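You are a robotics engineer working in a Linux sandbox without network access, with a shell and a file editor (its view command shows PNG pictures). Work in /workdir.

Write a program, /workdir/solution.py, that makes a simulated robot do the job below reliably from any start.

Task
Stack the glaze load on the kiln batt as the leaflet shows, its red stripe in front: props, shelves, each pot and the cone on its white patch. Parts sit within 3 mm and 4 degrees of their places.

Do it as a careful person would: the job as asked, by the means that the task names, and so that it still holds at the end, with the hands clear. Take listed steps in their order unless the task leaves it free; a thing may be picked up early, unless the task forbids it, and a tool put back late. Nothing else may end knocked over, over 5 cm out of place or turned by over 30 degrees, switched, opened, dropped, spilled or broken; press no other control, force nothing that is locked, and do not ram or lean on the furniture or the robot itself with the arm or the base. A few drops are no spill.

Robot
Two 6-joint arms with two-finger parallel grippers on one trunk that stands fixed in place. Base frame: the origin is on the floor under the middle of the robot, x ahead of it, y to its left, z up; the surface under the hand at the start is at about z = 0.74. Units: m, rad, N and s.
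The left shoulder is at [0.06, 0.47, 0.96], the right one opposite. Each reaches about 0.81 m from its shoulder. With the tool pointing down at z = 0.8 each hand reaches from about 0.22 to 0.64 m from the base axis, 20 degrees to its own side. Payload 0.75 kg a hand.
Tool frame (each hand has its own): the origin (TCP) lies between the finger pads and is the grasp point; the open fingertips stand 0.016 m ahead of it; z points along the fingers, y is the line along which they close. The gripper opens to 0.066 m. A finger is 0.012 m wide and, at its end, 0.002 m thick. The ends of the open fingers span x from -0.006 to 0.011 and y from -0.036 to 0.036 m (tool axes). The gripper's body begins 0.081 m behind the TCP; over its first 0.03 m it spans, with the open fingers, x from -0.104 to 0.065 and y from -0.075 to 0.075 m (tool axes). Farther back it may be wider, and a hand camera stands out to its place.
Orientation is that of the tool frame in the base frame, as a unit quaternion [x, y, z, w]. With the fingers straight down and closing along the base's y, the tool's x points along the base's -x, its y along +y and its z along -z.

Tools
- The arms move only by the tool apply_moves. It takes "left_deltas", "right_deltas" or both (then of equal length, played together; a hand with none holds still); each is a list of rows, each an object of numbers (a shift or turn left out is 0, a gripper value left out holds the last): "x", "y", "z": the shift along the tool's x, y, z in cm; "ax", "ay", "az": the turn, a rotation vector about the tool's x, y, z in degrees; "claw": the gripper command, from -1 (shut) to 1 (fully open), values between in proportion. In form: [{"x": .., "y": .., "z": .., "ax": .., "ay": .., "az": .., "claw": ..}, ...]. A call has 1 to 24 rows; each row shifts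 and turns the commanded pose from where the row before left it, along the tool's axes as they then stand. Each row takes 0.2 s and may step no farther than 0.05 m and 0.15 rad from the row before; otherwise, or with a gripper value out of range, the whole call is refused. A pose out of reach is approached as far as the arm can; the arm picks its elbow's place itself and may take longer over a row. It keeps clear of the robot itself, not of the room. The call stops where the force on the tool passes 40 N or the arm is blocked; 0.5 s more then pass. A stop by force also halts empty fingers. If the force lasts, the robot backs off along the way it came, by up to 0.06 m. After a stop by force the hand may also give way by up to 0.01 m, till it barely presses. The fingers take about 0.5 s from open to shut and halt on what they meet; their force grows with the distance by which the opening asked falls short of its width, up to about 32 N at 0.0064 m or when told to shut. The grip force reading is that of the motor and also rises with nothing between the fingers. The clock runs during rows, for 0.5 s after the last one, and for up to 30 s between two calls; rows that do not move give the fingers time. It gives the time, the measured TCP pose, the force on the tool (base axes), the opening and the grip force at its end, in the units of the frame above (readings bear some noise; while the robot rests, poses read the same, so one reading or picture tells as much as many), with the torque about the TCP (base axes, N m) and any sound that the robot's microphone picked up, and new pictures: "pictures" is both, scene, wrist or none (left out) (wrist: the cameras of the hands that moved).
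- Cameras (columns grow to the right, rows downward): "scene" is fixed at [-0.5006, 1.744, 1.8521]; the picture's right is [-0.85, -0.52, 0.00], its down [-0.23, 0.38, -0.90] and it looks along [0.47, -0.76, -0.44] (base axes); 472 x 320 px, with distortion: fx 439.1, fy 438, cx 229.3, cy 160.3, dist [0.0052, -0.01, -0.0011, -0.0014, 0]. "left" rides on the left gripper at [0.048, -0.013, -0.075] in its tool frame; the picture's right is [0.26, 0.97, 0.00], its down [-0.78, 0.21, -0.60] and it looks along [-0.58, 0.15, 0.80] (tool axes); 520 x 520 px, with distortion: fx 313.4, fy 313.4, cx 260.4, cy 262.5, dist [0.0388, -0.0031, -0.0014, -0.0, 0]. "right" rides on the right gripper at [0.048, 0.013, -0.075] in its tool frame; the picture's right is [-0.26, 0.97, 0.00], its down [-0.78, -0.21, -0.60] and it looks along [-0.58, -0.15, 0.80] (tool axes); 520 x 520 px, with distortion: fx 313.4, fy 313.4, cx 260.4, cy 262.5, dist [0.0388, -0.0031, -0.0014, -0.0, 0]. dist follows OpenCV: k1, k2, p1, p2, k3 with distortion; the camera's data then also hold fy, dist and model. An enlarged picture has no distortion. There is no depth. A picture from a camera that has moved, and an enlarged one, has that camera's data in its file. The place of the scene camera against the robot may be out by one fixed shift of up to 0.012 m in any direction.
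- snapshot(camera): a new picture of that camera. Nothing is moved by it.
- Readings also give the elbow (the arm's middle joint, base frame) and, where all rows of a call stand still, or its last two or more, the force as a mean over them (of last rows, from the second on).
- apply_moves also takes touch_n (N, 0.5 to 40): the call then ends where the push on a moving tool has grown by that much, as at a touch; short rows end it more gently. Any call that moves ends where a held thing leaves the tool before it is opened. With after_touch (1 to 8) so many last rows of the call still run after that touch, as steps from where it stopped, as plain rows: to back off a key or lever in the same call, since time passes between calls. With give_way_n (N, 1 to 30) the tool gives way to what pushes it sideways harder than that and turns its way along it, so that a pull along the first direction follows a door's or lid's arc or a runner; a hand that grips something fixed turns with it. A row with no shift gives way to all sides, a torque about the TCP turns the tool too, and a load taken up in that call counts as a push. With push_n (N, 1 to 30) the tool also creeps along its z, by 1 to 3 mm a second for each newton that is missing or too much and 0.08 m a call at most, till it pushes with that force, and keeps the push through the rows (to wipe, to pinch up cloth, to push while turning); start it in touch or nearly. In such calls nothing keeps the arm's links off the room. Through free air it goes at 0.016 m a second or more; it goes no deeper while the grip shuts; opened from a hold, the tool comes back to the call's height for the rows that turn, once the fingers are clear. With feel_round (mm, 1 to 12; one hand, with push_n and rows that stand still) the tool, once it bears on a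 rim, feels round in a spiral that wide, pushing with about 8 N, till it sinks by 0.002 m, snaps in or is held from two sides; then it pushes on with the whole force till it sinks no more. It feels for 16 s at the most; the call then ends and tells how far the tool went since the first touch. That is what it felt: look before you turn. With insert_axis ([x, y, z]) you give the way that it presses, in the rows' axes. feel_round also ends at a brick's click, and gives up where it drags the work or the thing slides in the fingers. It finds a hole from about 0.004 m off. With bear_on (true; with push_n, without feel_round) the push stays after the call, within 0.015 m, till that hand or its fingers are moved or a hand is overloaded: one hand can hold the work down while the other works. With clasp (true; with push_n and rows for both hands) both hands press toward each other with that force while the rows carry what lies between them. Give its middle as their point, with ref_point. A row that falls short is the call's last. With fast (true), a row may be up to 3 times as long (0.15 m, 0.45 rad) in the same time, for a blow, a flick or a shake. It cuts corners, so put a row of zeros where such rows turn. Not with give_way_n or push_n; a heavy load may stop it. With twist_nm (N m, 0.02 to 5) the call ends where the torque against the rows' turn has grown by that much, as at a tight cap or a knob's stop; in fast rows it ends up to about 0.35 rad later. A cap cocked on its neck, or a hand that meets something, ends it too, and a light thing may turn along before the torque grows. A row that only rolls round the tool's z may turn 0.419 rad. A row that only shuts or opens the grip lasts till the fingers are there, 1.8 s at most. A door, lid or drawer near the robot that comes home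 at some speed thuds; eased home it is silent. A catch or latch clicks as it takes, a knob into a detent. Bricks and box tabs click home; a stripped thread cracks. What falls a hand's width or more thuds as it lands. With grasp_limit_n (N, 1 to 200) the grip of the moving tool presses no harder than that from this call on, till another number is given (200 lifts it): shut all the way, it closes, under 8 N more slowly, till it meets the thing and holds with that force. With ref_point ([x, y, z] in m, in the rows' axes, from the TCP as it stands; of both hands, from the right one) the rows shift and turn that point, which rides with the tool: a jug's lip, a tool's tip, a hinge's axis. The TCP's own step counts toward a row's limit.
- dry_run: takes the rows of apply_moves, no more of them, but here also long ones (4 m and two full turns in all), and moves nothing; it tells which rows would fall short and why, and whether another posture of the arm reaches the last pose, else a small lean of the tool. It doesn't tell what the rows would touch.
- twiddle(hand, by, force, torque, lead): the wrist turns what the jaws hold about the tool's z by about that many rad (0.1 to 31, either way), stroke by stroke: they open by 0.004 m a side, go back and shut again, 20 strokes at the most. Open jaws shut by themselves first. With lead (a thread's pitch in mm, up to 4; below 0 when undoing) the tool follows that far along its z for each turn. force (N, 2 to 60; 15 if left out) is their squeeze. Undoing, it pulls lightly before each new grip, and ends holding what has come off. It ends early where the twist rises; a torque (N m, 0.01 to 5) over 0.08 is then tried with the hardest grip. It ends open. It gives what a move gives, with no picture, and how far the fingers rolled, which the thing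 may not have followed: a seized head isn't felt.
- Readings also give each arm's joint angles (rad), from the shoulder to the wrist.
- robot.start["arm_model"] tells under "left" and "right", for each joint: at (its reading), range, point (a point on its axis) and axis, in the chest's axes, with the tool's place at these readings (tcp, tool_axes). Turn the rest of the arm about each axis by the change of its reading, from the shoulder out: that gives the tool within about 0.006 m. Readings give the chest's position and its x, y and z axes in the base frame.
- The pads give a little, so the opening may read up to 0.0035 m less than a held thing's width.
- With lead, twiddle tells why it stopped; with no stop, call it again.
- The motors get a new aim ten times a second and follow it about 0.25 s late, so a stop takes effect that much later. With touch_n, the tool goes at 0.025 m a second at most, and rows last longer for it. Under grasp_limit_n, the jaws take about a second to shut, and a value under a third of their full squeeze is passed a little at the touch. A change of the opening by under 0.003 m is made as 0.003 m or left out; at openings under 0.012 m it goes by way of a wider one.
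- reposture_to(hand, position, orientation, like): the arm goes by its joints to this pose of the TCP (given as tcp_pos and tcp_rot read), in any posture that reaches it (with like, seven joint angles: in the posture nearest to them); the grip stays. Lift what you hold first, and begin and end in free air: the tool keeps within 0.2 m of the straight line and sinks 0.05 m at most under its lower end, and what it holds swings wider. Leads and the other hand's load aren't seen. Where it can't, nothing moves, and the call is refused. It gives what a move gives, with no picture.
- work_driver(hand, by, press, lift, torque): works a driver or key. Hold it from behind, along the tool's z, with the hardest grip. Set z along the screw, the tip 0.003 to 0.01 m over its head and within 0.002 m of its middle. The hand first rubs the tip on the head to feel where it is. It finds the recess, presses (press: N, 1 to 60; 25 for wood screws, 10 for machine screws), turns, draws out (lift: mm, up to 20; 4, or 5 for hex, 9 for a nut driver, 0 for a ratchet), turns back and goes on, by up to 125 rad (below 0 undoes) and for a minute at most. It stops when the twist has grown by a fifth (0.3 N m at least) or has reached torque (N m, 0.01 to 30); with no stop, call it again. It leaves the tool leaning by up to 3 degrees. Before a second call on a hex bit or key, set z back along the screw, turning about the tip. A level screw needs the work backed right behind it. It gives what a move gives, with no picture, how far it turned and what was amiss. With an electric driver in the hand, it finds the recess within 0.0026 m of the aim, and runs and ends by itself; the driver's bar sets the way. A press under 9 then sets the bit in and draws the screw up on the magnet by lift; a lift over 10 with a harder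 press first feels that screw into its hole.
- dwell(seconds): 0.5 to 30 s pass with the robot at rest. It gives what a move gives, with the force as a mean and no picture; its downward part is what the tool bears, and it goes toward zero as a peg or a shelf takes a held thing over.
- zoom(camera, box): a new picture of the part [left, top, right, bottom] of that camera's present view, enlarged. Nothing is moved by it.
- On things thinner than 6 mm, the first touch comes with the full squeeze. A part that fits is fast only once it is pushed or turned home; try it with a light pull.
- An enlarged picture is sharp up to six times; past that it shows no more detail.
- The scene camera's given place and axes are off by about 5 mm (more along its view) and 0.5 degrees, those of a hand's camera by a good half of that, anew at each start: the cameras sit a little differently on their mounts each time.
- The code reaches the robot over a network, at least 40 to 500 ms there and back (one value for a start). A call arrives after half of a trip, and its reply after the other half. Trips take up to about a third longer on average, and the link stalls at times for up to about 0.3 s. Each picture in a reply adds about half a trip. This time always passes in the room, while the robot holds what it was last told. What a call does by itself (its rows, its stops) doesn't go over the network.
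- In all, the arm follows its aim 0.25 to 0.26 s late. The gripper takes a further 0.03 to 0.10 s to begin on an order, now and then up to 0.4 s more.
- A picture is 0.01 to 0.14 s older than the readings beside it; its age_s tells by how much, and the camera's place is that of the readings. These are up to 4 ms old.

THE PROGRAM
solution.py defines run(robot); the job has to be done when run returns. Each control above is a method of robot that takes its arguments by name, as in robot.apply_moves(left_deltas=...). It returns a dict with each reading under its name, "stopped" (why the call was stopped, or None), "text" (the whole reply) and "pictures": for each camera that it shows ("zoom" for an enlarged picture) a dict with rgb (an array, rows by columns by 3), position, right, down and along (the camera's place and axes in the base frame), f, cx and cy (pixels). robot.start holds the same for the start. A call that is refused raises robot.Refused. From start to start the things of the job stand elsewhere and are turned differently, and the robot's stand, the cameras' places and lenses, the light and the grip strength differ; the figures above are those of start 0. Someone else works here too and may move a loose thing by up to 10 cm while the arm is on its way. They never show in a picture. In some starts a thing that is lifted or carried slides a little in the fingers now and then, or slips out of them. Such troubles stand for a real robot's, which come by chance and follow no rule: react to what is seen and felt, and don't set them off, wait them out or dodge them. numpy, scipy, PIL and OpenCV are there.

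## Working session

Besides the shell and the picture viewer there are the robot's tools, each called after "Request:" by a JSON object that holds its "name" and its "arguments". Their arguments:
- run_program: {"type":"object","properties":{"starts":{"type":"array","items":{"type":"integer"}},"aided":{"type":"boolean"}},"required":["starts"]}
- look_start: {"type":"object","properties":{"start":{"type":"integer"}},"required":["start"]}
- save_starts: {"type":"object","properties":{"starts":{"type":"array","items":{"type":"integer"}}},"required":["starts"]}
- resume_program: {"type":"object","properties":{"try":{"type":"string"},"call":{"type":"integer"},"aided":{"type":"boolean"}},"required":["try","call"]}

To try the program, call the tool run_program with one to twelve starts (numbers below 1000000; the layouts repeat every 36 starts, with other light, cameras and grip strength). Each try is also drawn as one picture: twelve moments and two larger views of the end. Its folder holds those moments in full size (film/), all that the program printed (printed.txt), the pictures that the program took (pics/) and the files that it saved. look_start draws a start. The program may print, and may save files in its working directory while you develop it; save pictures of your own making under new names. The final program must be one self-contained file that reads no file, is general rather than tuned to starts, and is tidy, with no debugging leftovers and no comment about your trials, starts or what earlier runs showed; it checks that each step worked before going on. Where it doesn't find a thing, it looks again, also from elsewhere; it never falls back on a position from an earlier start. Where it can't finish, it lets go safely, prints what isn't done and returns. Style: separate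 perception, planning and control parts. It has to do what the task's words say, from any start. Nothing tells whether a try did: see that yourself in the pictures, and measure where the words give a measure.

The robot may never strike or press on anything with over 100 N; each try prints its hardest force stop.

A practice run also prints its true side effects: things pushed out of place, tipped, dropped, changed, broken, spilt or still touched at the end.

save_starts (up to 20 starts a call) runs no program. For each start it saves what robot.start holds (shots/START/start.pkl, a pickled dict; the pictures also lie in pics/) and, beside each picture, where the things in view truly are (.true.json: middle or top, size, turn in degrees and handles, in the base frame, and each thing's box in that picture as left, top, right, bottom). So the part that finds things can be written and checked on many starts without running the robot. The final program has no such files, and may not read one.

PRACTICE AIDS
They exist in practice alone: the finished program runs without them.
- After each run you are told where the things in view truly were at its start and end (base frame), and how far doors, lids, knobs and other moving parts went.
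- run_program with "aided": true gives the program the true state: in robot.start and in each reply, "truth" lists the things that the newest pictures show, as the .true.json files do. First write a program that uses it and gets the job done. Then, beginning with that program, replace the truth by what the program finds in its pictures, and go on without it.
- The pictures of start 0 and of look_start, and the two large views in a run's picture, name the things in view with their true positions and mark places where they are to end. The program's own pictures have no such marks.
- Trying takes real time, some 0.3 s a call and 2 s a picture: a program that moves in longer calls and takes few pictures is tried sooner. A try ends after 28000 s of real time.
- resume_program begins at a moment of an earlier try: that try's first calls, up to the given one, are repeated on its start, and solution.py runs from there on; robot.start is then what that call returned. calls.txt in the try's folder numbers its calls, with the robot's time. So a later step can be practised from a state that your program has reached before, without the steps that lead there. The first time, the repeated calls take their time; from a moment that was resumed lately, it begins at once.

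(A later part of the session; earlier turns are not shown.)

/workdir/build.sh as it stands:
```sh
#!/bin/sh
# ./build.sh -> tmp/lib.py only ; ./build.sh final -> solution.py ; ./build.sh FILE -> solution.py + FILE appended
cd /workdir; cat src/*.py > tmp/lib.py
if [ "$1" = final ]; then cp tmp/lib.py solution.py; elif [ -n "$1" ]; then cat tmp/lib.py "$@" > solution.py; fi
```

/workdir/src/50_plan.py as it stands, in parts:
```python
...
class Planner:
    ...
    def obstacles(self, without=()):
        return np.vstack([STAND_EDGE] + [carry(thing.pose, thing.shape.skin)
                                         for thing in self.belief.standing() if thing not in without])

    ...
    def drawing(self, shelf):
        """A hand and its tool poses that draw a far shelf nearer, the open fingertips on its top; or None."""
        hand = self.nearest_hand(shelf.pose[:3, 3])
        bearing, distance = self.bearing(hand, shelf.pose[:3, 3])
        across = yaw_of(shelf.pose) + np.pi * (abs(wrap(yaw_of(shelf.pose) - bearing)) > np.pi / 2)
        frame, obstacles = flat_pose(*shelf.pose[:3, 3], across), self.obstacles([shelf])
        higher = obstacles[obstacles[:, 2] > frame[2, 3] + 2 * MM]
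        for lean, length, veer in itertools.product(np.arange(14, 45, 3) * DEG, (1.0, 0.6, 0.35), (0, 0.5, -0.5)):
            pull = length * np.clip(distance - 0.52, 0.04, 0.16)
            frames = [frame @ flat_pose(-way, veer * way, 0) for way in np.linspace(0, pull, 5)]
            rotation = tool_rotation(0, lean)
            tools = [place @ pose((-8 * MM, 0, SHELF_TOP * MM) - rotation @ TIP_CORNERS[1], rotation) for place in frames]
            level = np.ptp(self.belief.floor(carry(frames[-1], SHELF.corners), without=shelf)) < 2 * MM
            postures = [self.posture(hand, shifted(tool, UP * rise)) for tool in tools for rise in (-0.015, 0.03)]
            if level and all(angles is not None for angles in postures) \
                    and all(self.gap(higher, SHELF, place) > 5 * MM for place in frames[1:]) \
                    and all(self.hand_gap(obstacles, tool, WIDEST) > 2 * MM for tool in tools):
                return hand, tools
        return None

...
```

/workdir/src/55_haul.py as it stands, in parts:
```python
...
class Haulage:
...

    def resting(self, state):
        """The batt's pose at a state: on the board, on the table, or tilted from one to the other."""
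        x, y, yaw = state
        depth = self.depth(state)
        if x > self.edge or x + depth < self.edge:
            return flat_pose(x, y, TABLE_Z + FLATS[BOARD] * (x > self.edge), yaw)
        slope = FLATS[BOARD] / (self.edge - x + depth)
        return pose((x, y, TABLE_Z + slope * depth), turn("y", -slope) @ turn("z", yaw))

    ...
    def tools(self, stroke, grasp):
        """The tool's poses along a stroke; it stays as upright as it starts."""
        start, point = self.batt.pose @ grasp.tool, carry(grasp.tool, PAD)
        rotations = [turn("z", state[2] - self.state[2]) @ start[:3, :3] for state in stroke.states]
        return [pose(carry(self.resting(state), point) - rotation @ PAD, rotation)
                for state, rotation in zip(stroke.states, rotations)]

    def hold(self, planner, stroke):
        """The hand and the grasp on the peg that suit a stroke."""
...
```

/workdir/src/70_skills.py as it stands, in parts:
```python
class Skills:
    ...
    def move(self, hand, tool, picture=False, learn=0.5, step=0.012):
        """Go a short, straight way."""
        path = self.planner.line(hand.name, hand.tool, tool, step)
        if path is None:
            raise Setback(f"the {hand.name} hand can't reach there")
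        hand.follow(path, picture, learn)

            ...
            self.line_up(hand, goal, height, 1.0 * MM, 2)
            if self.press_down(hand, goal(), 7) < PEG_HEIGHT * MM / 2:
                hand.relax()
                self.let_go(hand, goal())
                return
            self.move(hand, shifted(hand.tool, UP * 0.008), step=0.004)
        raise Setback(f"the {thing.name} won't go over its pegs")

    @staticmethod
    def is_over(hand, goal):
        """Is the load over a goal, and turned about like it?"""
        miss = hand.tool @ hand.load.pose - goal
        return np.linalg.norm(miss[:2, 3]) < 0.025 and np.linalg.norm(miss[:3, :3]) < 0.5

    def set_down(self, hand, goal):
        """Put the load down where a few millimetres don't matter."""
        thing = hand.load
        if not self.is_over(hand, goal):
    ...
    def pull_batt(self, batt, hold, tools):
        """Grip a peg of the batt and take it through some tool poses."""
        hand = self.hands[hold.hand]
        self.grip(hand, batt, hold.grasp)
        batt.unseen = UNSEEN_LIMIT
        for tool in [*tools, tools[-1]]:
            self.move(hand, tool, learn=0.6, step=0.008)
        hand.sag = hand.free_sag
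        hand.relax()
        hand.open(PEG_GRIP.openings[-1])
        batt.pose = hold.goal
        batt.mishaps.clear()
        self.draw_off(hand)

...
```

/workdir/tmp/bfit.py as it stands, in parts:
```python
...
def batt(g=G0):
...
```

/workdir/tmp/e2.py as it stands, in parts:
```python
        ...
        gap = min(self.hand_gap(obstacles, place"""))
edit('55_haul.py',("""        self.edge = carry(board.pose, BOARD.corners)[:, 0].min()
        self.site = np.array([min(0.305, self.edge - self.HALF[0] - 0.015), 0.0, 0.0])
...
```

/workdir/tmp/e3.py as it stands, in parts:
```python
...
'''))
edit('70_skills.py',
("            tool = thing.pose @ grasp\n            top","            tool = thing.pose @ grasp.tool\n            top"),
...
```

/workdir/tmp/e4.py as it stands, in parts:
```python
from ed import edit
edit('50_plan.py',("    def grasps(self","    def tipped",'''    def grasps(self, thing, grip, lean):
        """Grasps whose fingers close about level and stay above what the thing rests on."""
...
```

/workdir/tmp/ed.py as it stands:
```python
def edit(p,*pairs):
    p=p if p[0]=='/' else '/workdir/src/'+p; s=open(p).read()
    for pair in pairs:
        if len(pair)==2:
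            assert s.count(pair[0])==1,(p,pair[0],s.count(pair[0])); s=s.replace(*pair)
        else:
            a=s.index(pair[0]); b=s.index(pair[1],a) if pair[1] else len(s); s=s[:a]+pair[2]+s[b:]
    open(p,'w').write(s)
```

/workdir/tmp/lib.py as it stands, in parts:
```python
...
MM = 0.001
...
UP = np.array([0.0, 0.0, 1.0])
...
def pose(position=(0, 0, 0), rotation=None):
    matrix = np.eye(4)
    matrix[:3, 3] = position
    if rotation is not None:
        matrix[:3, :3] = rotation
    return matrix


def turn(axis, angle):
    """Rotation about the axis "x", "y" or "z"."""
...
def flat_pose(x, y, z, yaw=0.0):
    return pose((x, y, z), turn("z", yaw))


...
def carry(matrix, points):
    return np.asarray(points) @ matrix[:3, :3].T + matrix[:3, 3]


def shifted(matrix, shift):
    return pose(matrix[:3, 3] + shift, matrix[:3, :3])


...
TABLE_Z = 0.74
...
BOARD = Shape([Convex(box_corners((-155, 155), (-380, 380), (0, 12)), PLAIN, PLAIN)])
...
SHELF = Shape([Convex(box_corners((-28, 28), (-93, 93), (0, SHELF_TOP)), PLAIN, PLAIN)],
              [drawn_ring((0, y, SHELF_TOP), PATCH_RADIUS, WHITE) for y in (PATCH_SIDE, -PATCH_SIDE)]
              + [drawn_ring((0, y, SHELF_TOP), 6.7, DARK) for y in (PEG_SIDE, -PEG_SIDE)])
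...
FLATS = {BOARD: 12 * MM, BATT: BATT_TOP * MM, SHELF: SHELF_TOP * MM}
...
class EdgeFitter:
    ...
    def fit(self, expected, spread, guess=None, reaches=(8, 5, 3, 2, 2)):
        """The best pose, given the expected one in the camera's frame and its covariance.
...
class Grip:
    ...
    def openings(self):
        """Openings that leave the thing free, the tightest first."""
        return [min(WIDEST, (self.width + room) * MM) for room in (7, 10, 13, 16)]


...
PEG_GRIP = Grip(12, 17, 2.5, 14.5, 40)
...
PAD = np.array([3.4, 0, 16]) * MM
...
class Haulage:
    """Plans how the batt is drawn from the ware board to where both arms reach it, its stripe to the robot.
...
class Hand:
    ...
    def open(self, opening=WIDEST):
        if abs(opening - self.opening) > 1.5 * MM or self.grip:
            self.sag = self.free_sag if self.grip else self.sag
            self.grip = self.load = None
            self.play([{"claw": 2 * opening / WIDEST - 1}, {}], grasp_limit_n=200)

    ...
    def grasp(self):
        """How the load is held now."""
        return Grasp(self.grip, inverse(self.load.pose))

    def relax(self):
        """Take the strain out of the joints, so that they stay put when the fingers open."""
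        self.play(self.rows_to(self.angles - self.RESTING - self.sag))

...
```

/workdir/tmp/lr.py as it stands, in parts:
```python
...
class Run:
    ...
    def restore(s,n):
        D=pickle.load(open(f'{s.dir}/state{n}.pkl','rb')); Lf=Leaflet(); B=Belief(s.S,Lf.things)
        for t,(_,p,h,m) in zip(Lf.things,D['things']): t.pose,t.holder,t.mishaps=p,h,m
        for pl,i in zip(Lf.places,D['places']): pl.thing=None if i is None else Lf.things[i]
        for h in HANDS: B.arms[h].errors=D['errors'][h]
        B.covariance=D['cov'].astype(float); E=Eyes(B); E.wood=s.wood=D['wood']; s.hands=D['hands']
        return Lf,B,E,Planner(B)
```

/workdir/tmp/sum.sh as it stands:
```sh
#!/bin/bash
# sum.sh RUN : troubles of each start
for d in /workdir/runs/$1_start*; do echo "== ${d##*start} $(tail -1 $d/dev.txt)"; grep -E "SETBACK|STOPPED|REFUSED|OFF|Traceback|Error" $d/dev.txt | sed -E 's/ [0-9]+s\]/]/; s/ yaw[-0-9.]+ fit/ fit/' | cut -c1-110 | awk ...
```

Request:
{"name": "run_program", "arguments": {"starts": [105,152,155,160,168,158,162,164], "aided": true}}

```text
start 105: the program ran to its end; ended at 1249 s after 577 calls; force stops 0; side effects: none; picture: runs/017_start105/film.png
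truly, at the start (base frame, m): kiln batt with a red stripe middle [0.449, 0.045, 0.763], turned 7.0 degrees; kiln prop middle [0.398, 0.419, 0.754], turned 174.0 degrees; kiln prop middle [0.405, 0.27, 0.784], turned -90.0 degrees; kiln prop middle [0.405, 0.21, 0.784], turned -90.0 degrees; kiln prop middle [0.405, 0.15, 0.784], turned -90.0 degrees; half shelf middle [0.575, 0.24, 0.757], turned -90.0 degrees; half shelf middle [0.485, 0.24, 0.757], turned -90.0 degrees; pink tea cup middle [0.41, -0.245, 0.774], turned -90.0 degrees; green tea cup middle [0.342, -0.19, 0.762], turned -100.0 degrees; blue bud vase middle [0.421, -0.411, 0.775], turned -27.0 degrees; yellow bud vase middle [0.334, -0.389, 0.775], turned -65.0 degrees; purple ink pot middle [0.488, -0.188, 0.769], turned -111.0 degrees; ink pot lid middle [0.631, -0.25, 0.765], turned 24.0 degrees; witness cone middle [0.397, -0.331, 0.781], turned 155.0 degrees; ware board middle [0.525, 0.0, 0.746], turned -90.0 degrees
truly, at the end (base frame, m): kiln batt with a red stripe middle [0.299, -0.012, 0.751], turned -88.0 degrees; kiln prop middle [0.268, -0.087, 0.786], turned 149.0 degrees; kiln prop middle [0.262, 0.061, 0.786], turned -110.0 degrees; kiln prop middle [0.335, -0.084, 0.786], turned -103.0 degrees; kiln prop middle [0.33, 0.064, 0.786], turned -105.0 degrees; half shelf middle [0.266, -0.013, 0.815], turned -88.0 degrees; half shelf middle [0.333, -0.01, 0.815], turned -88.0 degrees; pink tea cup middle [0.332, -0.011, 0.776], turned -75.0 degrees; green tea cup middle [0.264, -0.014, 0.776], turned -140.0 degrees; blue bud vase middle [0.332, 0.021, 0.855], turned 35.0 degrees; yellow bud vase middle [0.334, -0.041, 0.855], turned -59.0 degrees; purple ink pot middle [0.264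, 0.017, 0.837], turned -146.0 degrees; ink pot lid middle [0.264, 0.018, 0.86], turned 115.0 degrees; witness cone middle [0.266, -0.044, 0.849], turned -86.0 degrees; carton leaflet middle [0.57, 0.736, 0.873], turned 180.0 degrees
The load is stacked.

start 152: the program ran to its end; ended at 1498 s after 676 calls; force stops 0; side effects: none; picture: runs/017_start152/film.png
truly, at the start (base frame, m): kiln batt with a red stripe middle [0.505, 0.05, 0.763], turned -90.0 degrees; kiln prop middle [0.462, 0.451, 0.772], turned 105.0 degrees; kiln prop middle [0.452, 0.33, 0.784], turned 58.0 degrees; kiln prop middle [0.455, 0.26, 0.784], turned -90.0 degrees; kiln prop middle [0.465, 0.201, 0.784], turned -45.0 degrees; half shelf middle [0.625, 0.29, 0.757], turned -90.0 degrees; half shelf middle [0.535, 0.29, 0.757], turned -90.0 degrees; pink tea cup middle [0.389, 0.058, 0.762], turned 31.0 degrees; green tea cup middle [0.369, -0.083, 0.764], turned 77.0 degrees; blue bud vase middle [0.361, -0.251, 0.775], turned 45.0 degrees; yellow bud vase middle [0.548, -0.414, 0.761], turned 151.0 degrees; purple ink pot middle [0.547, -0.11, 0.769], turned -90.0 degrees; ink pot lid middle [0.704, -0.195, 0.765], turned 24.0 degrees; witness cone middle [0.449, -0.321, 0.781], turned -44.0 degrees; ware board middle [0.575, 0.05, 0.746], turned -90.0 degrees
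truly, at the end (base frame, m): kiln batt with a red stripe middle [0.316, -0.011, 0.751], turned -90.0 degrees; kiln prop middle [0.283, -0.085, 0.786], turned 0.0 degrees; kiln prop middle [0.283, 0.063, 0.786], turned 63.0 degrees; kiln prop middle [0.35, -0.084, 0.786], turned -120.0 degrees; kiln prop middle [0.351, 0.063, 0.786], turned -76.0 degrees; half shelf middle [0.284, -0.012, 0.815], turned -90.0 degrees; half shelf middle [0.35, -0.011, 0.815], turned 90.0 degrees; pink tea cup middle [0.35, -0.011, 0.776], turned 53.0 degrees; blue bud vase middle [0.351, 0.021, 0.855], turned 66.0 degrees; yellow bud vase middle [0.35, -0.041, 0.855], turned 167.0 degrees; purple ink pot middle [0.283, 0.02, 0.837], turned -84.0 degrees; ink pot lid middle [0.283, 0.02, 0.86], turned 92.0 degrees; witness cone middle [0.283, -0.042, 0.849], turned -90.0 degrees
The load is stacked.

start 155: the program ran to its end; ended at 1328 s after 584 calls; force stops 0; side effects: none; picture: runs/017_start155/film.png
truly, at the start (base frame, m): kiln batt with a red stripe middle [0.465, 0.154, 0.763], turned -91.0 degrees; kiln prop middle [0.423, 0.528, 0.784], turned 1.0 degrees; kiln prop middle [0.418, 0.424, 0.784], turned -91.0 degrees; kiln prop middle [0.428, 0.364, 0.784], turned 107.0 degrees; kiln prop middle [0.417, 0.304, 0.784], turned -91.0 degrees; half shelf middle [0.588, 0.392, 0.757], turned -91.0 degrees; half shelf middle [0.498, 0.393, 0.757], turned -91.0 degrees; pink tea cup middle [0.387, -0.08, 0.774], turned 59.0 degrees; green tea cup middle [0.352, 0.336, 0.762], turned 25.0 degrees; blue bud vase middle [0.616, -0.307, 0.762], turned -1.0 degrees; yellow bud vase middle [0.671, -0.136, 0.787], turned 60.0 degrees; purple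 ink pot middle [0.505, -0.007, 0.769], turned -91.0 degrees; ink pot lid middle [0.502, -0.092, 0.765], turned -91.0 degrees; witness cone middle [0.398, -0.208, 0.781], turned -79.0 degrees; ware board middle [0.535, 0.153, 0.746], turned -91.0 degrees
truly, at the end (base frame, m): kiln batt with a red stripe middle [0.285, 0.008, 0.751], turned -92.0 degrees; kiln prop middle [0.249, -0.066, 0.786], turned -19.0 degrees; kiln prop middle [0.253, 0.082, 0.786], turned -120.0 degrees; kiln prop middle [0.317, -0.067, 0.786], turned 32.0 degrees; kiln prop middle [0.321, 0.081, 0.786], turned -134.0 degrees; half shelf middle [0.252, 0.008, 0.815], turned -92.0 degrees; half shelf middle [0.319, 0.008, 0.815], turned -91.0 degrees; pink tea cup middle [0.318, 0.006, 0.776], turned 63.0 degrees; blue bud vase middle [0.32, 0.038, 0.855], turned -178.0 degrees; yellow bud vase middle [0.318, -0.023, 0.855], turned 162.0 degrees; purple ink pot middle [0.253, 0.039, 0.837], turned -87.0 degrees; ink pot lid middle [0.253, 0.039, 0.86], turned -13.0 degrees; witness cone middle [0.25, -0.024, 0.849], turned -90.0 degrees
The load is stacked.

start 160: the program ran to its end; ended at 1455 s after 635 calls; force stops 5, the hardest at 45 N; side effects: none; picture: runs/017_start160/film.png
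truly, at the start (base frame, m): kiln batt with a red stripe middle [0.454, 0.063, 0.763], turned -78.0 degrees; kiln prop middle [0.411, 0.396, 0.784], turned -55.0 degrees; kiln prop middle [0.405, 0.32, 0.784], turned -90.0 degrees; kiln prop middle [0.405, 0.26, 0.784], turned -90.0 degrees; kiln prop middle [0.405, 0.2, 0.784], turned -90.0 degrees; half shelf middle [0.575, 0.29, 0.757], turned -90.0 degrees; half shelf middle [0.485, 0.29, 0.757], turned -90.0 degrees; pink tea cup middle [0.317, -0.194, 0.762], turned -134.0 degrees; green tea cup middle [0.318, -0.104, 0.764], turned -83.0 degrees; blue bud vase middle [0.309, -0.272, 0.775], turned 175.0 degrees; yellow bud vase middle [0.372, -0.352, 0.775], turned 99.0 degrees; purple ink pot middle [0.497, -0.11, 0.769], turned -90.0 degrees; ink pot lid middle [0.452, -0.183, 0.765], turned 173.0 degrees; witness cone middle [0.392, -0.229, 0.781], turned 153.0 degrees; ware board middle [0.525, 0.05, 0.746], turned -90.0 degrees
truly, at the end (base frame, m): kiln batt with a red stripe middle [0.294, -0.016, 0.751], turned -90.0 degrees; kiln prop middle [0.26, -0.091, 0.786], turned -161.0 degrees; kiln prop middle [0.26, 0.057, 0.786], turned -133.0 degrees; kiln prop middle [0.328, -0.091, 0.786], turned -126.0 degrees; kiln prop middle [0.328, 0.057, 0.786], turned -106.0 degrees; half shelf middle [0.261, -0.017, 0.815], turned -90.0 degrees; half shelf middle [0.329, -0.017, 0.815], turned -90.0 degrees; pink tea cup middle [0.328, -0.016, 0.776], turned 136.0 degrees; green tea cup middle [0.261, -0.016, 0.776], turned -168.0 degrees; blue bud vase middle [0.329, 0.015, 0.855], turned -155.0 degrees; yellow bud vase middle [0.329, -0.047, 0.855], turned 132.0 degrees; purple ink pot middle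 [0.261, 0.014, 0.837], turned -127.0 degrees; ink pot lid middle [0.261, 0.014, 0.86], turned 162.0 degrees; witness cone middle [0.261, -0.047, 0.849], turned -89.0 degrees; carton leaflet middle [0.57, 0.786, 0.873], turned 180.0 degrees
The load is stacked.

start 168: the program ran to its end; ended at 1075 s after 508 calls; force stops 0; side effects: none; picture: runs/017_start168/film.png
truly, at the start (base frame, m): kiln batt with a red stripe middle [0.447, -0.001, 0.763], turned 145.0 degrees; kiln prop middle [0.396, 0.322, 0.784], turned -166.0 degrees; kiln prop middle [0.388, 0.273, 0.784], turned -122.0 degrees; kiln prop middle [0.402, 0.219, 0.784], turned -91.0 degrees; kiln prop middle [0.401, 0.159, 0.784], turned -91.0 degrees; half shelf middle [0.573, 0.247, 0.757], turned -91.0 degrees; half shelf middle [0.483, 0.248, 0.757], turned -91.0 degrees; pink tea cup middle [0.337, -0.232, 0.767], turned -3.0 degrees; green tea cup middle [0.401, -0.151, 0.774], turned -91.0 degrees; blue bud vase middle [0.586, -0.321, 0.787], turned 22.0 degrees; yellow bud vase middle [0.48, -0.411, 0.775], turned -82.0 degrees; purple ink pot middle [0.488, -0.152, 0.769], turned -91.0 degrees; ink pot lid middle [0.485, -0.237, 0.765], turned -91.0 degrees; witness cone middle [0.399, -0.316, 0.781], turned -91.0 degrees; ware board middle [0.519, 0.007, 0.746], turned -91.0 degrees
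truly, at the end (base frame, m): kiln batt with a red stripe middle [0.294, 0.005, 0.751], turned -91.0 degrees; kiln prop middle [0.26, -0.068, 0.786], turned -132.0 degrees; kiln prop middle [0.261, 0.08, 0.786], turned -110.0 degrees; kiln prop middle [0.328, -0.07, 0.786], turned -119.0 degrees; kiln prop middle [0.329, 0.078, 0.786], turned -107.0 degrees; half shelf middle [0.261, 0.006, 0.815], turned -91.0 degrees; half shelf middle [0.329, 0.004, 0.815], turned -91.0 degrees; pink tea cup middle [0.328, 0.005, 0.776], turned 38.0 degrees; green tea cup middle [0.261, 0.006, 0.776], turned -147.0 degrees; blue bud vase middle [0.33, 0.036, 0.855], turned 67.0 degrees; yellow bud vase middle [0.329, -0.026, 0.855], turned 31.0 degrees; purple ink pot middle [0.261, 0.037, 0.837], turned -142.0 degrees; ink pot lid middle [0.261, 0.037, 0.86], turned -122.0 degrees; witness cone middle [0.26, -0.025, 0.849], turned -91.0 degrees; carton leaflet middle [0.57, 0.736, 0.873], turned 180.0 degrees
The load is stacked.

start 158: the program ran to its end; ended at 1434 s after 636 calls; force stops 0; side effects: none; picture: runs/017_start158/film.png
truly, at the start (base frame, m): kiln batt with a red stripe middle [0.455, 0.05, 0.763], turned -90.0 degrees; kiln prop middle [0.425, 0.404, 0.784], turned 59.0 degrees; kiln prop middle [0.405, 0.32, 0.784], turned -90.0 degrees; kiln prop middle [0.405, 0.26, 0.784], turned -90.0 degrees; kiln prop middle [0.405, 0.2, 0.784], turned -90.0 degrees; half shelf middle [0.575, 0.29, 0.757], turned -90.0 degrees; half shelf middle [0.485, 0.29, 0.757], turned -90.0 degrees; pink tea cup middle [0.332, 0.032, 0.762], turned -93.0 degrees; green tea cup middle [0.305, -0.119, 0.762], turned 119.0 degrees; blue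 bud vase middle [0.61, -0.202, 0.787], turned -156.0 degrees; yellow bud vase middle [0.496, -0.409, 0.761], turned -179.0 degrees; purple ink pot middle [0.515, -0.128, 0.769], turned 16.0 degrees; ink pot lid middle [0.495, -0.195, 0.765], turned -90.0 degrees; witness cone middle [0.413, -0.32, 0.781], turned -85.0 degrees; ware board middle [0.525, 0.05, 0.746], turned -90.0 degrees
truly, at the end (base frame, m): kiln batt with a red stripe middle [0.299, 0.02, 0.751], turned -90.0 degrees; kiln prop middle [0.265, -0.054, 0.786], turned 53.0 degrees; kiln prop middle [0.265, 0.094, 0.786], turned -142.0 degrees; kiln prop middle [0.333, -0.054, 0.786], turned -145.0 degrees; kiln prop middle [0.333, 0.094, 0.786], turned -147.0 degrees; half shelf middle [0.266, 0.019, 0.815], turned -90.0 degrees; half shelf middle [0.334, 0.019, 0.815], turned -90.0 degrees; pink tea cup middle [0.332, 0.021, 0.776], turned -120.0 degrees; green tea cup middle [0.263, 0.019, 0.776], turned 28.0 degrees; blue bud vase middle [0.334, 0.052, 0.855], turned -128.0 degrees; yellow bud vase middle [0.333, -0.012, 0.855], turned 45.0 degrees; purple ink pot middle [0.266, 0.051, 0.837], turned -24.0 degrees; ink pot lid middle [0.266, 0.051, 0.86], turned -127.0 degrees; witness cone middle [0.266, -0.011, 0.849], turned -90.0 degrees; carton leaflet middle [0.57, 0.786, 0.873], turned 180.0 degrees
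The load is stacked.

start 162: the program ran to its end; ended at 1519 s after 617 calls; force stops 0; side effects: none; picture: runs/017_start162/film.png
truly, at the start (base frame, m): kiln batt with a red stripe middle [0.505, 0.0, 0.763], turned -90.0 degrees; kiln prop middle [0.455, 0.33, 0.784], turned -90.0 degrees; kiln prop middle [0.455, 0.27, 0.784], turned -90.0 degrees; kiln prop middle [0.468, 0.196, 0.784], turned -38.0 degrees; kiln prop middle [0.455, 0.15, 0.784], turned -90.0 degrees; half shelf middle [0.625, 0.24, 0.757], turned -90.0 degrees; half shelf middle [0.535, 0.24, 0.757], turned -90.0 degrees; pink tea cup middle [0.365, -0.146, 0.762], turned 92.0 degrees; green tea cup middle [0.446, -0.147, 0.774], turned -31.0 degrees; blue bud vase middle [0.347, -0.367, 0.761], turned 126.0 degrees; yellow bud vase middle [0.709, -0.241, 0.787], turned 91.0 degrees; purple ink pot middle [0.532, -0.169, 0.769], turned 46.0 degrees; ink pot lid middle [0.545, -0.245, 0.765], turned -90.0 degrees; witness cone middle [0.446, -0.257, 0.781], turned -117.0 degrees; ware board middle [0.575, 0.0, 0.746], turned -90.0 degrees
truly, at the end (base frame, m): kiln batt with a red stripe middle [0.309, -0.01, 0.751], turned -90.0 degrees; kiln prop middle [0.274, -0.083, 0.786], turned -165.0 degrees; kiln prop middle [0.276, 0.064, 0.786], turned -128.0 degrees; kiln prop middle [0.343, -0.084, 0.786], turned -23.0 degrees; kiln prop middle [0.344, 0.064, 0.786], turned -81.0 degrees; half shelf middle [0.275, -0.01, 0.815], turned -91.0 degrees; half shelf middle [0.344, -0.01, 0.815], turned -91.0 degrees; pink tea cup middle [0.342, -0.011, 0.776], turned 30.0 degrees; green tea cup middle [0.274, -0.01, 0.776], turned -68.0 degrees; blue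 bud vase middle [0.344, 0.021, 0.855], turned 166.0 degrees; yellow bud vase middle [0.343, -0.04, 0.855], turned 158.0 degrees; purple ink pot middle [0.276, 0.021, 0.837], turned 11.0 degrees; ink pot lid middle [0.275, 0.021, 0.86], turned -61.0 degrees; witness cone middle [0.275, -0.041, 0.849], turned -90.0 degrees; carton leaflet middle [0.62, 0.736, 0.873], turned 180.0 degrees
The load is stacked.

start 164: the program ran to its end; ended at 1258 s after 504 calls; force stops 0; side effects: none; picture: runs/017_start164/film.png
truly, at the start (base frame, m): kiln batt with a red stripe middle [0.462, 0.104, 0.763], turned -89.0 degrees; kiln prop middle [0.408, 0.433, 0.784], turned -89.0 degrees; kiln prop middle [0.406, 0.358, 0.784], turned 0.0 degrees; kiln prop middle [0.422, 0.3, 0.784], turned -61.0 degrees; kiln prop middle [0.41, 0.253, 0.784], turned -89.0 degrees; half shelf middle [0.579, 0.345, 0.757], turned -89.0 degrees; half shelf middle [0.489, 0.344, 0.757], turned -89.0 degrees; pink tea cup middle [0.421, -0.142, 0.774], turned -89.0 degrees; green tea cup middle [0.308, -0.107, 0.762], turned 175.0 degrees; blue bud vase middle [0.357, -0.206, 0.775], turned -85.0 degrees; yellow bud vase middle [0.429, -0.352, 0.762], turned 4.0 degrees; purple ink pot middle [0.522, -0.05, 0.769], turned 47.0 degrees; ink pot lid middle [0.506, -0.141, 0.765], turned -89.0 degrees; witness cone middle [0.421, -0.21, 0.781], turned 91.0 degrees; ware board middle [0.532, 0.105, 0.746], turned -89.0 degrees
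truly, at the end (base frame, m): kiln batt with a red stripe middle [0.287, 0.012, 0.751], turned -90.0 degrees; kiln prop middle [0.254, -0.063, 0.786], turned -89.0 degrees; kiln prop middle [0.253, 0.085, 0.786], turned -59.0 degrees; kiln prop middle [0.321, -0.062, 0.786], turned -102.0 degrees; kiln prop middle [0.321, 0.086, 0.786], turned -66.0 degrees; half shelf middle [0.253, 0.011, 0.815], turned -90.0 degrees; half shelf middle [0.321, 0.011, 0.815], turned -90.0 degrees; pink tea cup middle [0.32, 0.012, 0.776], turned -131.0 degrees; green tea cup middle [0.252, 0.011, 0.776], turned 90.0 degrees; blue bud vase middle [0.322, 0.044, 0.855], turned -18.0 degrees; yellow bud vase middle [0.322, -0.019, 0.855], turned -26.0 degrees; purple ink pot middle [0.253, 0.042, 0.837], turned 56.0 degrees; ink pot lid middle [0.253, 0.042, 0.86], turned -89.0 degrees; witness cone middle [0.254, -0.02, 0.849], turned -89.0 degrees
The load is stacked.
```

```bash
cd /workdir; tmp/sum.sh 017 14; for d in runs/017*; do grep "   end" $d/dev.txt | tail -13 | sed -E 's/.*fit([0-9.]+) TRUE \[ *([-0-9.]+) +([-0-9.]+).*/\1 \2 \3/' | awk '{m=sqrt($2*$2+$3*$3); if(m>M)M=m; if($1>F)F=$1} END{printf "%.2f/%.1f ",F,M}'; done
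```

```text
== 105 [577 1249s] cpu 105.030361214
[285] OFF green cup [-1.7 -0.5 -0.1] tilt0.1 fit0.58 TRUE [-2.   0.3  0. ] T0 Y-52
[453] SETBACK the yellow vase isn't where it was
[523] OFF cone [ 0.5 -0.9 -0.2] tilt0.2 fit0.61 TRUE [ 0.9 -0.9 -0. ] T0 Y1
== 152 [676 1498s] cpu 117.746888367
[244] STOPPED stopped in row 6 (left hand): the held thing left the tool; the comman
[245] SETBACK the left arm stopped short: stopped in row 6 (left hand): th
[260] STOPPED stopped in row 5 (left hand): the held thing left the tool; the comman
[261] SETBACK the left arm stopped short: stopped in row 5 (left hand): th
[378] STOPPED stopped in row 5 (left hand): the held thing left the tool; the comman
[379] SETBACK the left arm stopped short: stopped in row 5 (left hand): th
[417] SETBACK the half shelf can't be taken where it is
[422] SETBACK the half shelf isn't where it was
[561] OFF ink pot [-0.1 -1.3  0.3] tilt0.1 fit0.43 TRUE [ 1. -1. -0.] T0 Y6
== 155 [584 1328s] cpu 109.702221886
[418] OFF blue vase [-0.4  1.5  0.3] tilt0.3 fit0.54 TRUE [-0.1  1.2 -0. ] T0 Y-92
[515] OFF ink pot [-0.2  0.1  0.6] tilt0.2 fit0.61 TRUE [-0.1 -0.2 -0. ] T0 Y-8
== 158 [636 1434s] cpu 110.111263541
[203] STOPPED stopped in row 7 (left hand): the held thing left the tool; the comman
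[204] SETBACK the left arm stopped short: stopped in row 7 (left hand): th
[365] OFF green cup [-1.   1.1 -0.3] tilt0.1 fit0.51 TRUE [-1.  1.  0.] T0 Y116
[389] SETBACK the pink cup isn't where it was
[533] OFF yellow vase [ 1.  -0.3  1.2] tilt0.4 fit0.53 TRUE [ 1.  0. -0.] T0 Y127
== 160 [635 1455s] cpu 127.747880036
[143] STOPPED stopped in row 3 (left hand): the force on the tool passed its limit a
[144] SETBACK the left arm stopped short: stopped in row 3 (left hand): th
[161] STOPPED stopped in row 3 (left hand): the force on the tool passed its limit a
[162] SETBACK the left arm stopped short: stopped in row 3 (left hand): th
[179] STOPPED stopped in row 3 (left hand): the force on the tool passed its limit a
[180] SETBACK the left arm stopped short: stopped in row 3 (left hand): th
[197] STOPPED stopped in row 3 (left hand): the force on the tool passed its limit a
[198] SETBACK the left arm stopped short: stopped in row 3 (left hand): th
[216] STOPPED stopped in row 3 (left hand): the force on the tool passed its limit a
[217] SETBACK the left arm stopped short: stopped in row 3 (left hand): th
[436] OFF pink cup [-0.6  1.7 -0.2] tilt0.1 fit0.60 TRUE [-1.  1.  0.] T0 Y-89
== 162 [617 1519s] cpu 106.9349333
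[139] STOPPED stopped in row 7 (left hand): the held thing left the tool; the comman
[140] SETBACK the left arm stopped short: stopped in row 7 (left hand): th
[407] OFF blue vase [1.3 0.3 0.8] tilt0.3 fit0.51 TRUE [ 2.  0. -0.] T0 Y-104
[474] OFF yellow vase [1.4 2.1 1. ] tilt0.3 fit0.90 TRUE [ 1.  2. -0.] T0 Y-109
[491] OFF yellow vase [1.2 0.9 0.9] tilt0.2 fit0.58 TRUE [ 1.  1. -0.] T0 Y-111
[523] OFF yellow vase [1.5 0.6 0.9] tilt0.1 fit0.61 TRUE [ 1.  1. -0.] T0 Y-110
== 164 [504 1258s] cpu 105.390008356
[256] OFF green cup [-1.2 -1.3 -0.6] tilt0.1 fit0.60 TRUE [-1. -2.  0.] T0 Y-164
[346] SETBACK the blue vase isn't where it was
== 168 [508 1075s] cpu 93.97032443
[373] SETBACK the yellow vase isn't where it was
[426] OFF ink pot [ 0.6 -0.3  0.5] tilt0.4 fit0.45 TRUE [ 0.5 -0.6 -0. ] T0 Y-54
0.43/1.3 0.50/2.2 0.00/1322.0 0.64/2.2 0.45/1.4 0.47/1.4 0.56/1.4 0.44/1.6 
```

```bash
cd /workdir; awk '/^\[(12[0-9]|13[0-9]|14[0-9]|15[0-9]|16[0-5]|21[0-9]|22[0-9]|23[0-9]) /' runs/017_start160/dev.txt | cut -c1-150; grep "   end" runs/017_start155/dev.txt | tail -13 | cut -c1-120 | head -7
```

```text
[120 297s]   at grasp [ 1.   0.2 -0.1] share 0.75 open 27.8
[121 298s]   shut 11.5 25.3
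[129 308s] AGAIN batt 3
[132 317s] sighted batt [304   5 756] tilt5 yaw-2 err[ 2.   1.7 -0.8] T5 Y-2
[132 317s] PULL to [295.1  -2.2 740. ] 0
[132 317s] reach left lean-7 w12 batt [304   5 756] tilt5 yaw-2 err[ 2.   1.7 -0.8] T5 Y-2
[137 326s]   at grasp [-0.4 -0.6 -0.2] share 0.80 open 27.6
[138 327s]   shut 11.5 24.5
[143 334s] STOPPED stopped in row 3 (left hand): the force on the tool passed its limit a
[144 334s] SETBACK the left arm stopped short: stopped in row 3 (left hand): th
[147 338s] AGAIN batt 3
[150 346s] sighted batt [304   3 756] tilt5 yaw-2 err[ 2.1  2.1 -0.8] T5 Y-2
[150 346s] PULL to [295.2  -3.7 740. ] 0
[150 346s] reach left lean0 w12 batt [304   3 756] tilt5 yaw-2 err[ 2.1  2.1 -0.8] T5 Y-2
[155 356s]   at grasp [0.5 0.5 0.3] share 0.74 open 28.1
[156 357s]   shut 11.5 24.6
[161 364s] STOPPED stopped in row 3 (left hand): the force on the tool passed its limit a
[162 365s] SETBACK the left arm stopped short: stopped in row 3 (left hand): th
[165 369s] AGAIN batt 3
[210 452s]   at grasp [0.4 0.1 0.7] share 0.80 open 28.1
[211 453s]   shut 11.5 25.5
[216 460s] STOPPED stopped in row 3 (left hand): the force on the tool passed its limit a
[217 461s] SETBACK the left arm stopped short: stopped in row 3 (left hand): th
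[220 464s] AGAIN batt 3
[223 473s] sighted batt [304  -4 756] tilt5 yaw-2 err[ 1.8  1.8 -0.6] T5 Y-2
[223 473s] PULL to [295. -11. 740.] 1
[223 473s] reach right lean7 w12 batt [304  -4 756] tilt5 yaw-2 err[ 1.8  1.8 -0.6] T5 Y-2
[229 490s]   at grasp [-0.5 -0.3  0.2] share 0.86 open 27.4
[230 492s]   shut 11.5 24.7
[239 504s] AGAIN batt 3
[583 1322s]    end prop [-0.4  0.5 -0.1] tilt0.1 yaw-29.1 fit0.20 TRUE [-0.6  0.2  0. ] T0 Y-42 0
[583 1322s]    end prop [-0.4  0.5  0. ] tilt0.0 yaw-92.3 fit0.20 TRUE [0.6 0.2 0. ] T0 Y124 0
[583 1322s]    end prop [ 0.2 -0.5 -0. ] tilt0.2 yaw-29.3 fit0.16 TRUE [-0.6 -1.2  0. ] T0 Y-28 0
[583 1322s]    end prop [-0.5 -0.1 -0.1] tilt0.1 yaw-15.8 fit0.19 TRUE [ 0.6 -1.2  0. ] T0 Y73 0
[583 1322s]    end green cup [-0.5 -0.6  0.2] tilt0.1 yaw10.6 fit0.27  0
[583 1322s]    end pink cup [-0.7 -0.6  0.2] tilt0.0 yaw29.8 fit0.30 TRUE [-1.  -0.8  0. ] T0 Y155 0
[583 1322s]    end half shelf [-0.2  1.3 -0.1] tilt0.3 yaw-179.9 fit0.43 TRUE [-0.   1.2  0. ] T0 Y1 0
```

```bash
cd /workdir; cat > tmp/t23.py <<'E'
from lr import *
R=Run('017_start160')
for i in list(range(138,146))+list(range(230,237)):
    c=R.C[i]; h='left' if i<200 else 'right'; print(i,np.array(c[h+'_tcp_pos'])*1e3,c[h+'_wrist_force'],c[h+'_gripper_width'],c['stopped'] and c['stopped'][:200])
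Lf,B,E,P=R.restore(144); H=Haulage(B,Lf.board,Lf.batt); print(H.edge,H.site,Lf.board.pose[:3,3])
E
cd tmp; python3 t23.py; grep -E "PULL|sighted" /workdir/runs/017_start160/dev.txt | cut -c1-110
```

```text
138 [341.2  75.9 782. ] [0.2, -0.1, 4.2] 0.0115 None
139 [341.1  75.9 782.1] [2.4, -2.4, -4.9] 0.0115 None
140 [341.1  76.1 781.6] [-1.7, 6.3, 17.5] 0.0117 None
141 [341.2  76.  781.4] [-3.6, 11.5, 26.2] 0.0117 None
142 [341.2  76.  781.3] [-2.5, 13.6, 33.1] 0.0117 None
143 [341.2  75.6 781.5] [0.6, -1.2, 5.2] 0.0117 stopped in row 3 (left hand): the force on the tool passed its limit at 40 N (the readings are from after the stop); the commanded pose is now the measured one
144 [341.3  75.4 781.6] [-4.4, 14.6, 18.2] 0.0117 None
145 [341.2  75.4 781.8] [-3.2, 2.5, -3.0] 0.0117 None
230 [338.2  69.4 777.2] [0.1, 1.7, 6.4] 0.0115 None
231 [336.7  68.1 777. ] [6.0, 10.9, -1.5] 0.0115 None
232 [336.6  67.9 777. ] [2.5, 5.9, 7.8] 0.0117 None
233 [334.7  66.3 776.9] [6.2, 9.7, 2.8] 0.0117 None
234 [334.8  66.1 776.9] [5.2, 7.1, 13.8] 0.0117 None
235 [330.5  61.5 768.4] [7.6, 9.7, 11.2] 0.0118 None
236 [329.5  60.2 768.5] [0.7, 0.4, 0.2] 0.0117 None
0.37 [0.29 0.   0.  ] [0.53 0.05 0.74]
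[46 159s] PULL to [398.9  24.  752. ] -4
[63 190s] sighted batt [401  23 762] tilt0 yaw-6 err[ 1.8  1.5 -0.5] T0 Y-6
[63 190s] PULL to [341.4  64.3 748.9] 9
[81 226s] sighted batt [343  64 759] tilt6 yaw11 err[ 2.2  1.8 -1. ] T6 Y11
[81 226s] PULL to [308.1  37.6 746.3] -0
[98 257s] sighted batt [306  35 756] tilt5 yaw-2 err[ 1.9  1.7 -0.7] T5 Y-2
[98 257s] PULL to [289.   11.9 740. ] 1
[115 288s] sighted batt [304  15 756] tilt5 yaw-1 err[ 1.7  2.5 -0.8] T5 Y-1
[115 288s] PULL to [296.3   4.8 740. ] 0
[132 317s] sighted batt [304   5 756] tilt5 yaw-2 err[ 2.   1.7 -0.8] T5 Y-2
[132 317s] PULL to [295.1  -2.2 740. ] 0
[150 346s] sighted batt [304   3 756] tilt5 yaw-2 err[ 2.1  2.1 -0.8] T5 Y-2
[150 346s] PULL to [295.2  -3.7 740. ] 0
[168 376s] sighted batt [304   3 756] tilt5 yaw-2 err[ 2.   1.6 -0.8] T5 Y-2
[168 376s] PULL to [295.1  -4.2 740. ] 0
[186 408s] sighted batt [304   1 756] tilt5 yaw-2 err[ 2.1  2.2 -0.6] T5 Y-2
[186 408s] PULL to [295.2  -5.7 740. ] 0
[204 439s] sighted batt [304  -1 756] tilt5 yaw-2 err[ 1.5  2.3 -0.7] T5 Y-2
[204 439s] PULL to [294.7  -7.5 740. ] 1
[223 473s] sighted batt [304  -4 756] tilt5 yaw-2 err[ 1.8  1.8 -0.6] T5 Y-2
[223 473s] PULL to [295. -11. 740.] 1
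[242 511s] sighted batt [295 -14 750] tilt1 yaw-0 err[ 1.5  1.9 -0.8] T0 Y0
```

```bash
cd /workdir; cat > tmp/e1.py <<'E'
from ed import edit
edit('55_haul.py',
('    def resting(self, state):','    @staticmethod\n    def turned','''    def resting(self, state, held=False):
        """The batt's pose at a state: on the board, on the table, or tilted from one to the other.

        The hand that draws it off the board holds it tilted till the end of that stroke.
        """
        x, y, yaw = state
        depth = self.depth(state)
        if x > self.edge or x + depth < self.edge and not held:
            return flat_pose(x, y, TABLE_Z + FLATS[BOARD] * (x > self.edge), yaw)
        slope = FLATS[BOARD] / min(self.edge - x + depth, 2 * depth)
        return pose((x, y, TABLE_Z + slope * depth), turn("y", -slope) @ turn("z", yaw))

'''),
('''        return [pose(carry(self.resting(state), point) - rotation @ PAD, rotation)
''','''        held = self.batt.pose[2, 3] > TABLE_Z + FLATS[BOARD] / 4
        return [pose(carry(self.resting(state, held), point) - rotation @ PAD, rotation)
'''))
edit('70_skills.py',
('''        """Grip a peg of the batt and take it through some tool poses."""''','''        """Grip a peg of the batt, take it through some tool poses, and lower it till it is borne."""'''),
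('''        hand.sag = hand.free_sag
        hand.relax()
        hand.open(PEG_GRIP.openings[-1])''','''        hanging = (carry(tools[-1], PAD) - carry(hold.goal @ hold.grasp.tool, PAD))[2]
        for depth in np.arange(2.5 * MM, hanging + 1 * MM, 2.5 * MM):
            if hand.support < 9:
                self.move(hand, shifted(tools[-1], -UP * depth), learn=0)
        hand.sag = hand.free_sag
        hand.relax()
        hand.open(PEG_GRIP.openings[-1])'''))
E
cd tmp; python3 e1.py; cd ..; awk '/^\[(23[5-9]|24[0-9]|25[0-9]|26[0-5]|37[0-9]|38[0-9]|39[0-9]|4[012][0-9]) /' runs/017_start152/dev.txt | cut -c1-130
```

```text
[237 512s] located 0.60 prop [452 332 784] tilt0 yaw-0 err[-0.4  2.2 -0.4] T0 Y148
[237 512s] reach left lean0 w28 prop [452 332 784] tilt0 yaw-0 err[-0.4  2.2 -0.4] T0 Y148
[242 522s]   at grasp [ 0.9 -0.5  0.8] share 0.61 open 43.6
[243 524s]   shut 26.7 23.1
[244 525s] STOPPED stopped in row 6 (left hand): the held thing left the tool; the comman
[245 526s] SETBACK the left arm stopped short: stopped in row 6 (left hand): th
[247 528s]   open moved [ 0.1 -0.1  0.1]
[248 530s] AGAIN prop 3
[251 537s] located 0.61 prop [455 335 784] tilt0 yaw8 err[ 0.1  2.8 -0.4] T0 Y146
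[253 547s] located 0.60 prop [455 335 784] tilt0 yaw-2 err[-0.1  2.6 -0.4] T0 Y146
[253 547s] reach left lean0 w28 prop [455 335 784] tilt0 yaw-2 err[-0.1  2.6 -0.4] T0 Y146
[258 556s]   at grasp [-1.3 -0.4 -1. ] share 0.53 open 43.9
[259 557s]   shut 26.7 23.2
[260 559s] STOPPED stopped in row 5 (left hand): the held thing left the tool; the comman
[261 560s] SETBACK the left arm stopped short: stopped in row 5 (left hand): th
[263 562s]   open moved [ 0.  -0.   0.1]
[264 563s] AGAIN prop 3
[371 807s] located 0.00 half shelf [515 293 756] tilt1 yaw-167 err[-0.9  2.2 -1.2] T0 Y13
[371 807s] reach left lean0 w56 half shelf [515 293 756] tilt1 yaw-167 err[-0.9  2.2 -1.2] T0 Y13
[375 816s]   at grasp [-0.5  0.7 -0.7] share 0.85 open 66.0
[376 818s]   shut 55.5 33.0
[378 822s] STOPPED stopped in row 5 (left hand): the held thing left the tool; the comman
[379 823s] SETBACK the left arm stopped short: stopped in row 5 (left hand): th
[381 824s]   open moved [0.3 0.2 0.1]
[381 824s] AGAIN half shelf 3
[384 832s] located 0.00 half shelf [513 294 756] tilt0 yaw-167 err[-0.2  2.8 -1.1] T0 Y13
[386 841s] located 0.00 half shelf [513 294 756] tilt0 yaw-167 err[-0.4  2.6 -1.2] T0 Y13
[386 841s] ASIDE half shelf
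[386 841s] DRAW left [-38.9  -9.1   0. ] lean14
[390 848s] AGAIN half shelf 3
[392 857s] located 0.00 half shelf [494 289 756] tilt1 yaw25 err[-0.1  2.7 -0.9] T0 Y25
[394 866s] located 0.00 half shelf [494 289 756] tilt1 yaw25 err[-0.   2.7 -1.1] T0 Y25
[394 866s] reach left lean0 w56 half shelf [494 289 756] tilt1 yaw25 err[-0.   2.7 -1.1] T0 Y25
[399 875s]   at grasp [-1.1  0.9 -0.6] share 0.90 open 63.1
[400 876s]   shut 55.5 32.8
[406 891s]   lined [-0.1 -0.5 10.7] calls 2
[410 896s]   touch [ 0.3 -0.7 -0.1] [-1.2, 2.9, 9.9]
[412 898s]   open moved [0.4 0.4 0.3]
[415 906s] located 0.93 half shelf [351  -9 816] tilt0 yaw-180 err[1.3 2.3 0.8] T0 Y-180
[415 906s] SITS half shelf [0.3 0.1 0.1] tilt0.1 yaw179.9 fit0.12 TRUE [-0.  0.  0.] T0 Y-180
[417 916s] located 0.00 half shelf [624 293 755] tilt1 yaw-180 err[-0.8  2.9 -2. ] T0 Y0
[417 916s] ASIDE half shelf
[417 916s] SETBACK the half shelf can't be taken where it is
[417 916s] AGAIN half shelf 3
[419 925s] located 0.00 half shelf [624 293 755] tilt1 yaw-180 err[-0.7  2.7 -1.8] T0 Y0
[421 934s] located 0.00 half shelf [624 293 755] tilt1 yaw-180 err[-0.7  3.  -1.9] T0 Y0
[421 934s] ASIDE half shelf
[421 934s] DRAW left [-71.3  -0.2   0. ] lean14
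[422 936s] SETBACK the half shelf isn't where it was
[422 936s] AGAIN half shelf 3
[424 944s] located 0.00 half shelf [646 228 755] tilt1 yaw180 err[-0.9  2.6 -1.7] T0 Y-1
[426 953s] located 0.00 half shelf [646 227 755] tilt1 yaw180 err[-1.   2.5 -1.7] T0 Y-1
[426 953s] ASIDE half shelf
[426 953s] DRAW left [-114.     0.9    0. ] lean14
```

```bash
cd /workdir; cat > tmp/e1.py <<'E'
from ed import edit
edit('50_plan.py',('higher = obstacles[obstacles[:, 2] > frame[2, 3] + 2 * MM]','higher = obstacles[obstacles[:, 2] > frame[2, 3] + SHELF.height / 2]'))
E
cd tmp; python3 e1.py; cd ..; ./build.sh tmp/dev.py; cat > tmp/end.sh <<'E'
#!/bin/bash
for d in /workdir/runs/$1_start*; do grep "   end" $d/dev.txt | tail -13 | grep TRUE | sed -E 's/.*fit([0-9.]+) TRUE \[ *([-0-9.]+) +([-0-9.]+).*/\1 \2 \3/' | awk '{m=sqrt($2*$2+$3*$3); if(m>M)M=m; if($1>F)F=$1} END{printf "%.2f/%.1f ",F,M}'; done; echo
E
chmod +x tmp/end.sh; cd tmp; python3 sim.py 1 0 0 16 24 2>&1 | tail -4 | cut -c1-200
```

```text
16 OK takes18 drops0 setbacks0 hits0 16s
24 OK takes19 drops0 setbacks0 hits0 17s
```

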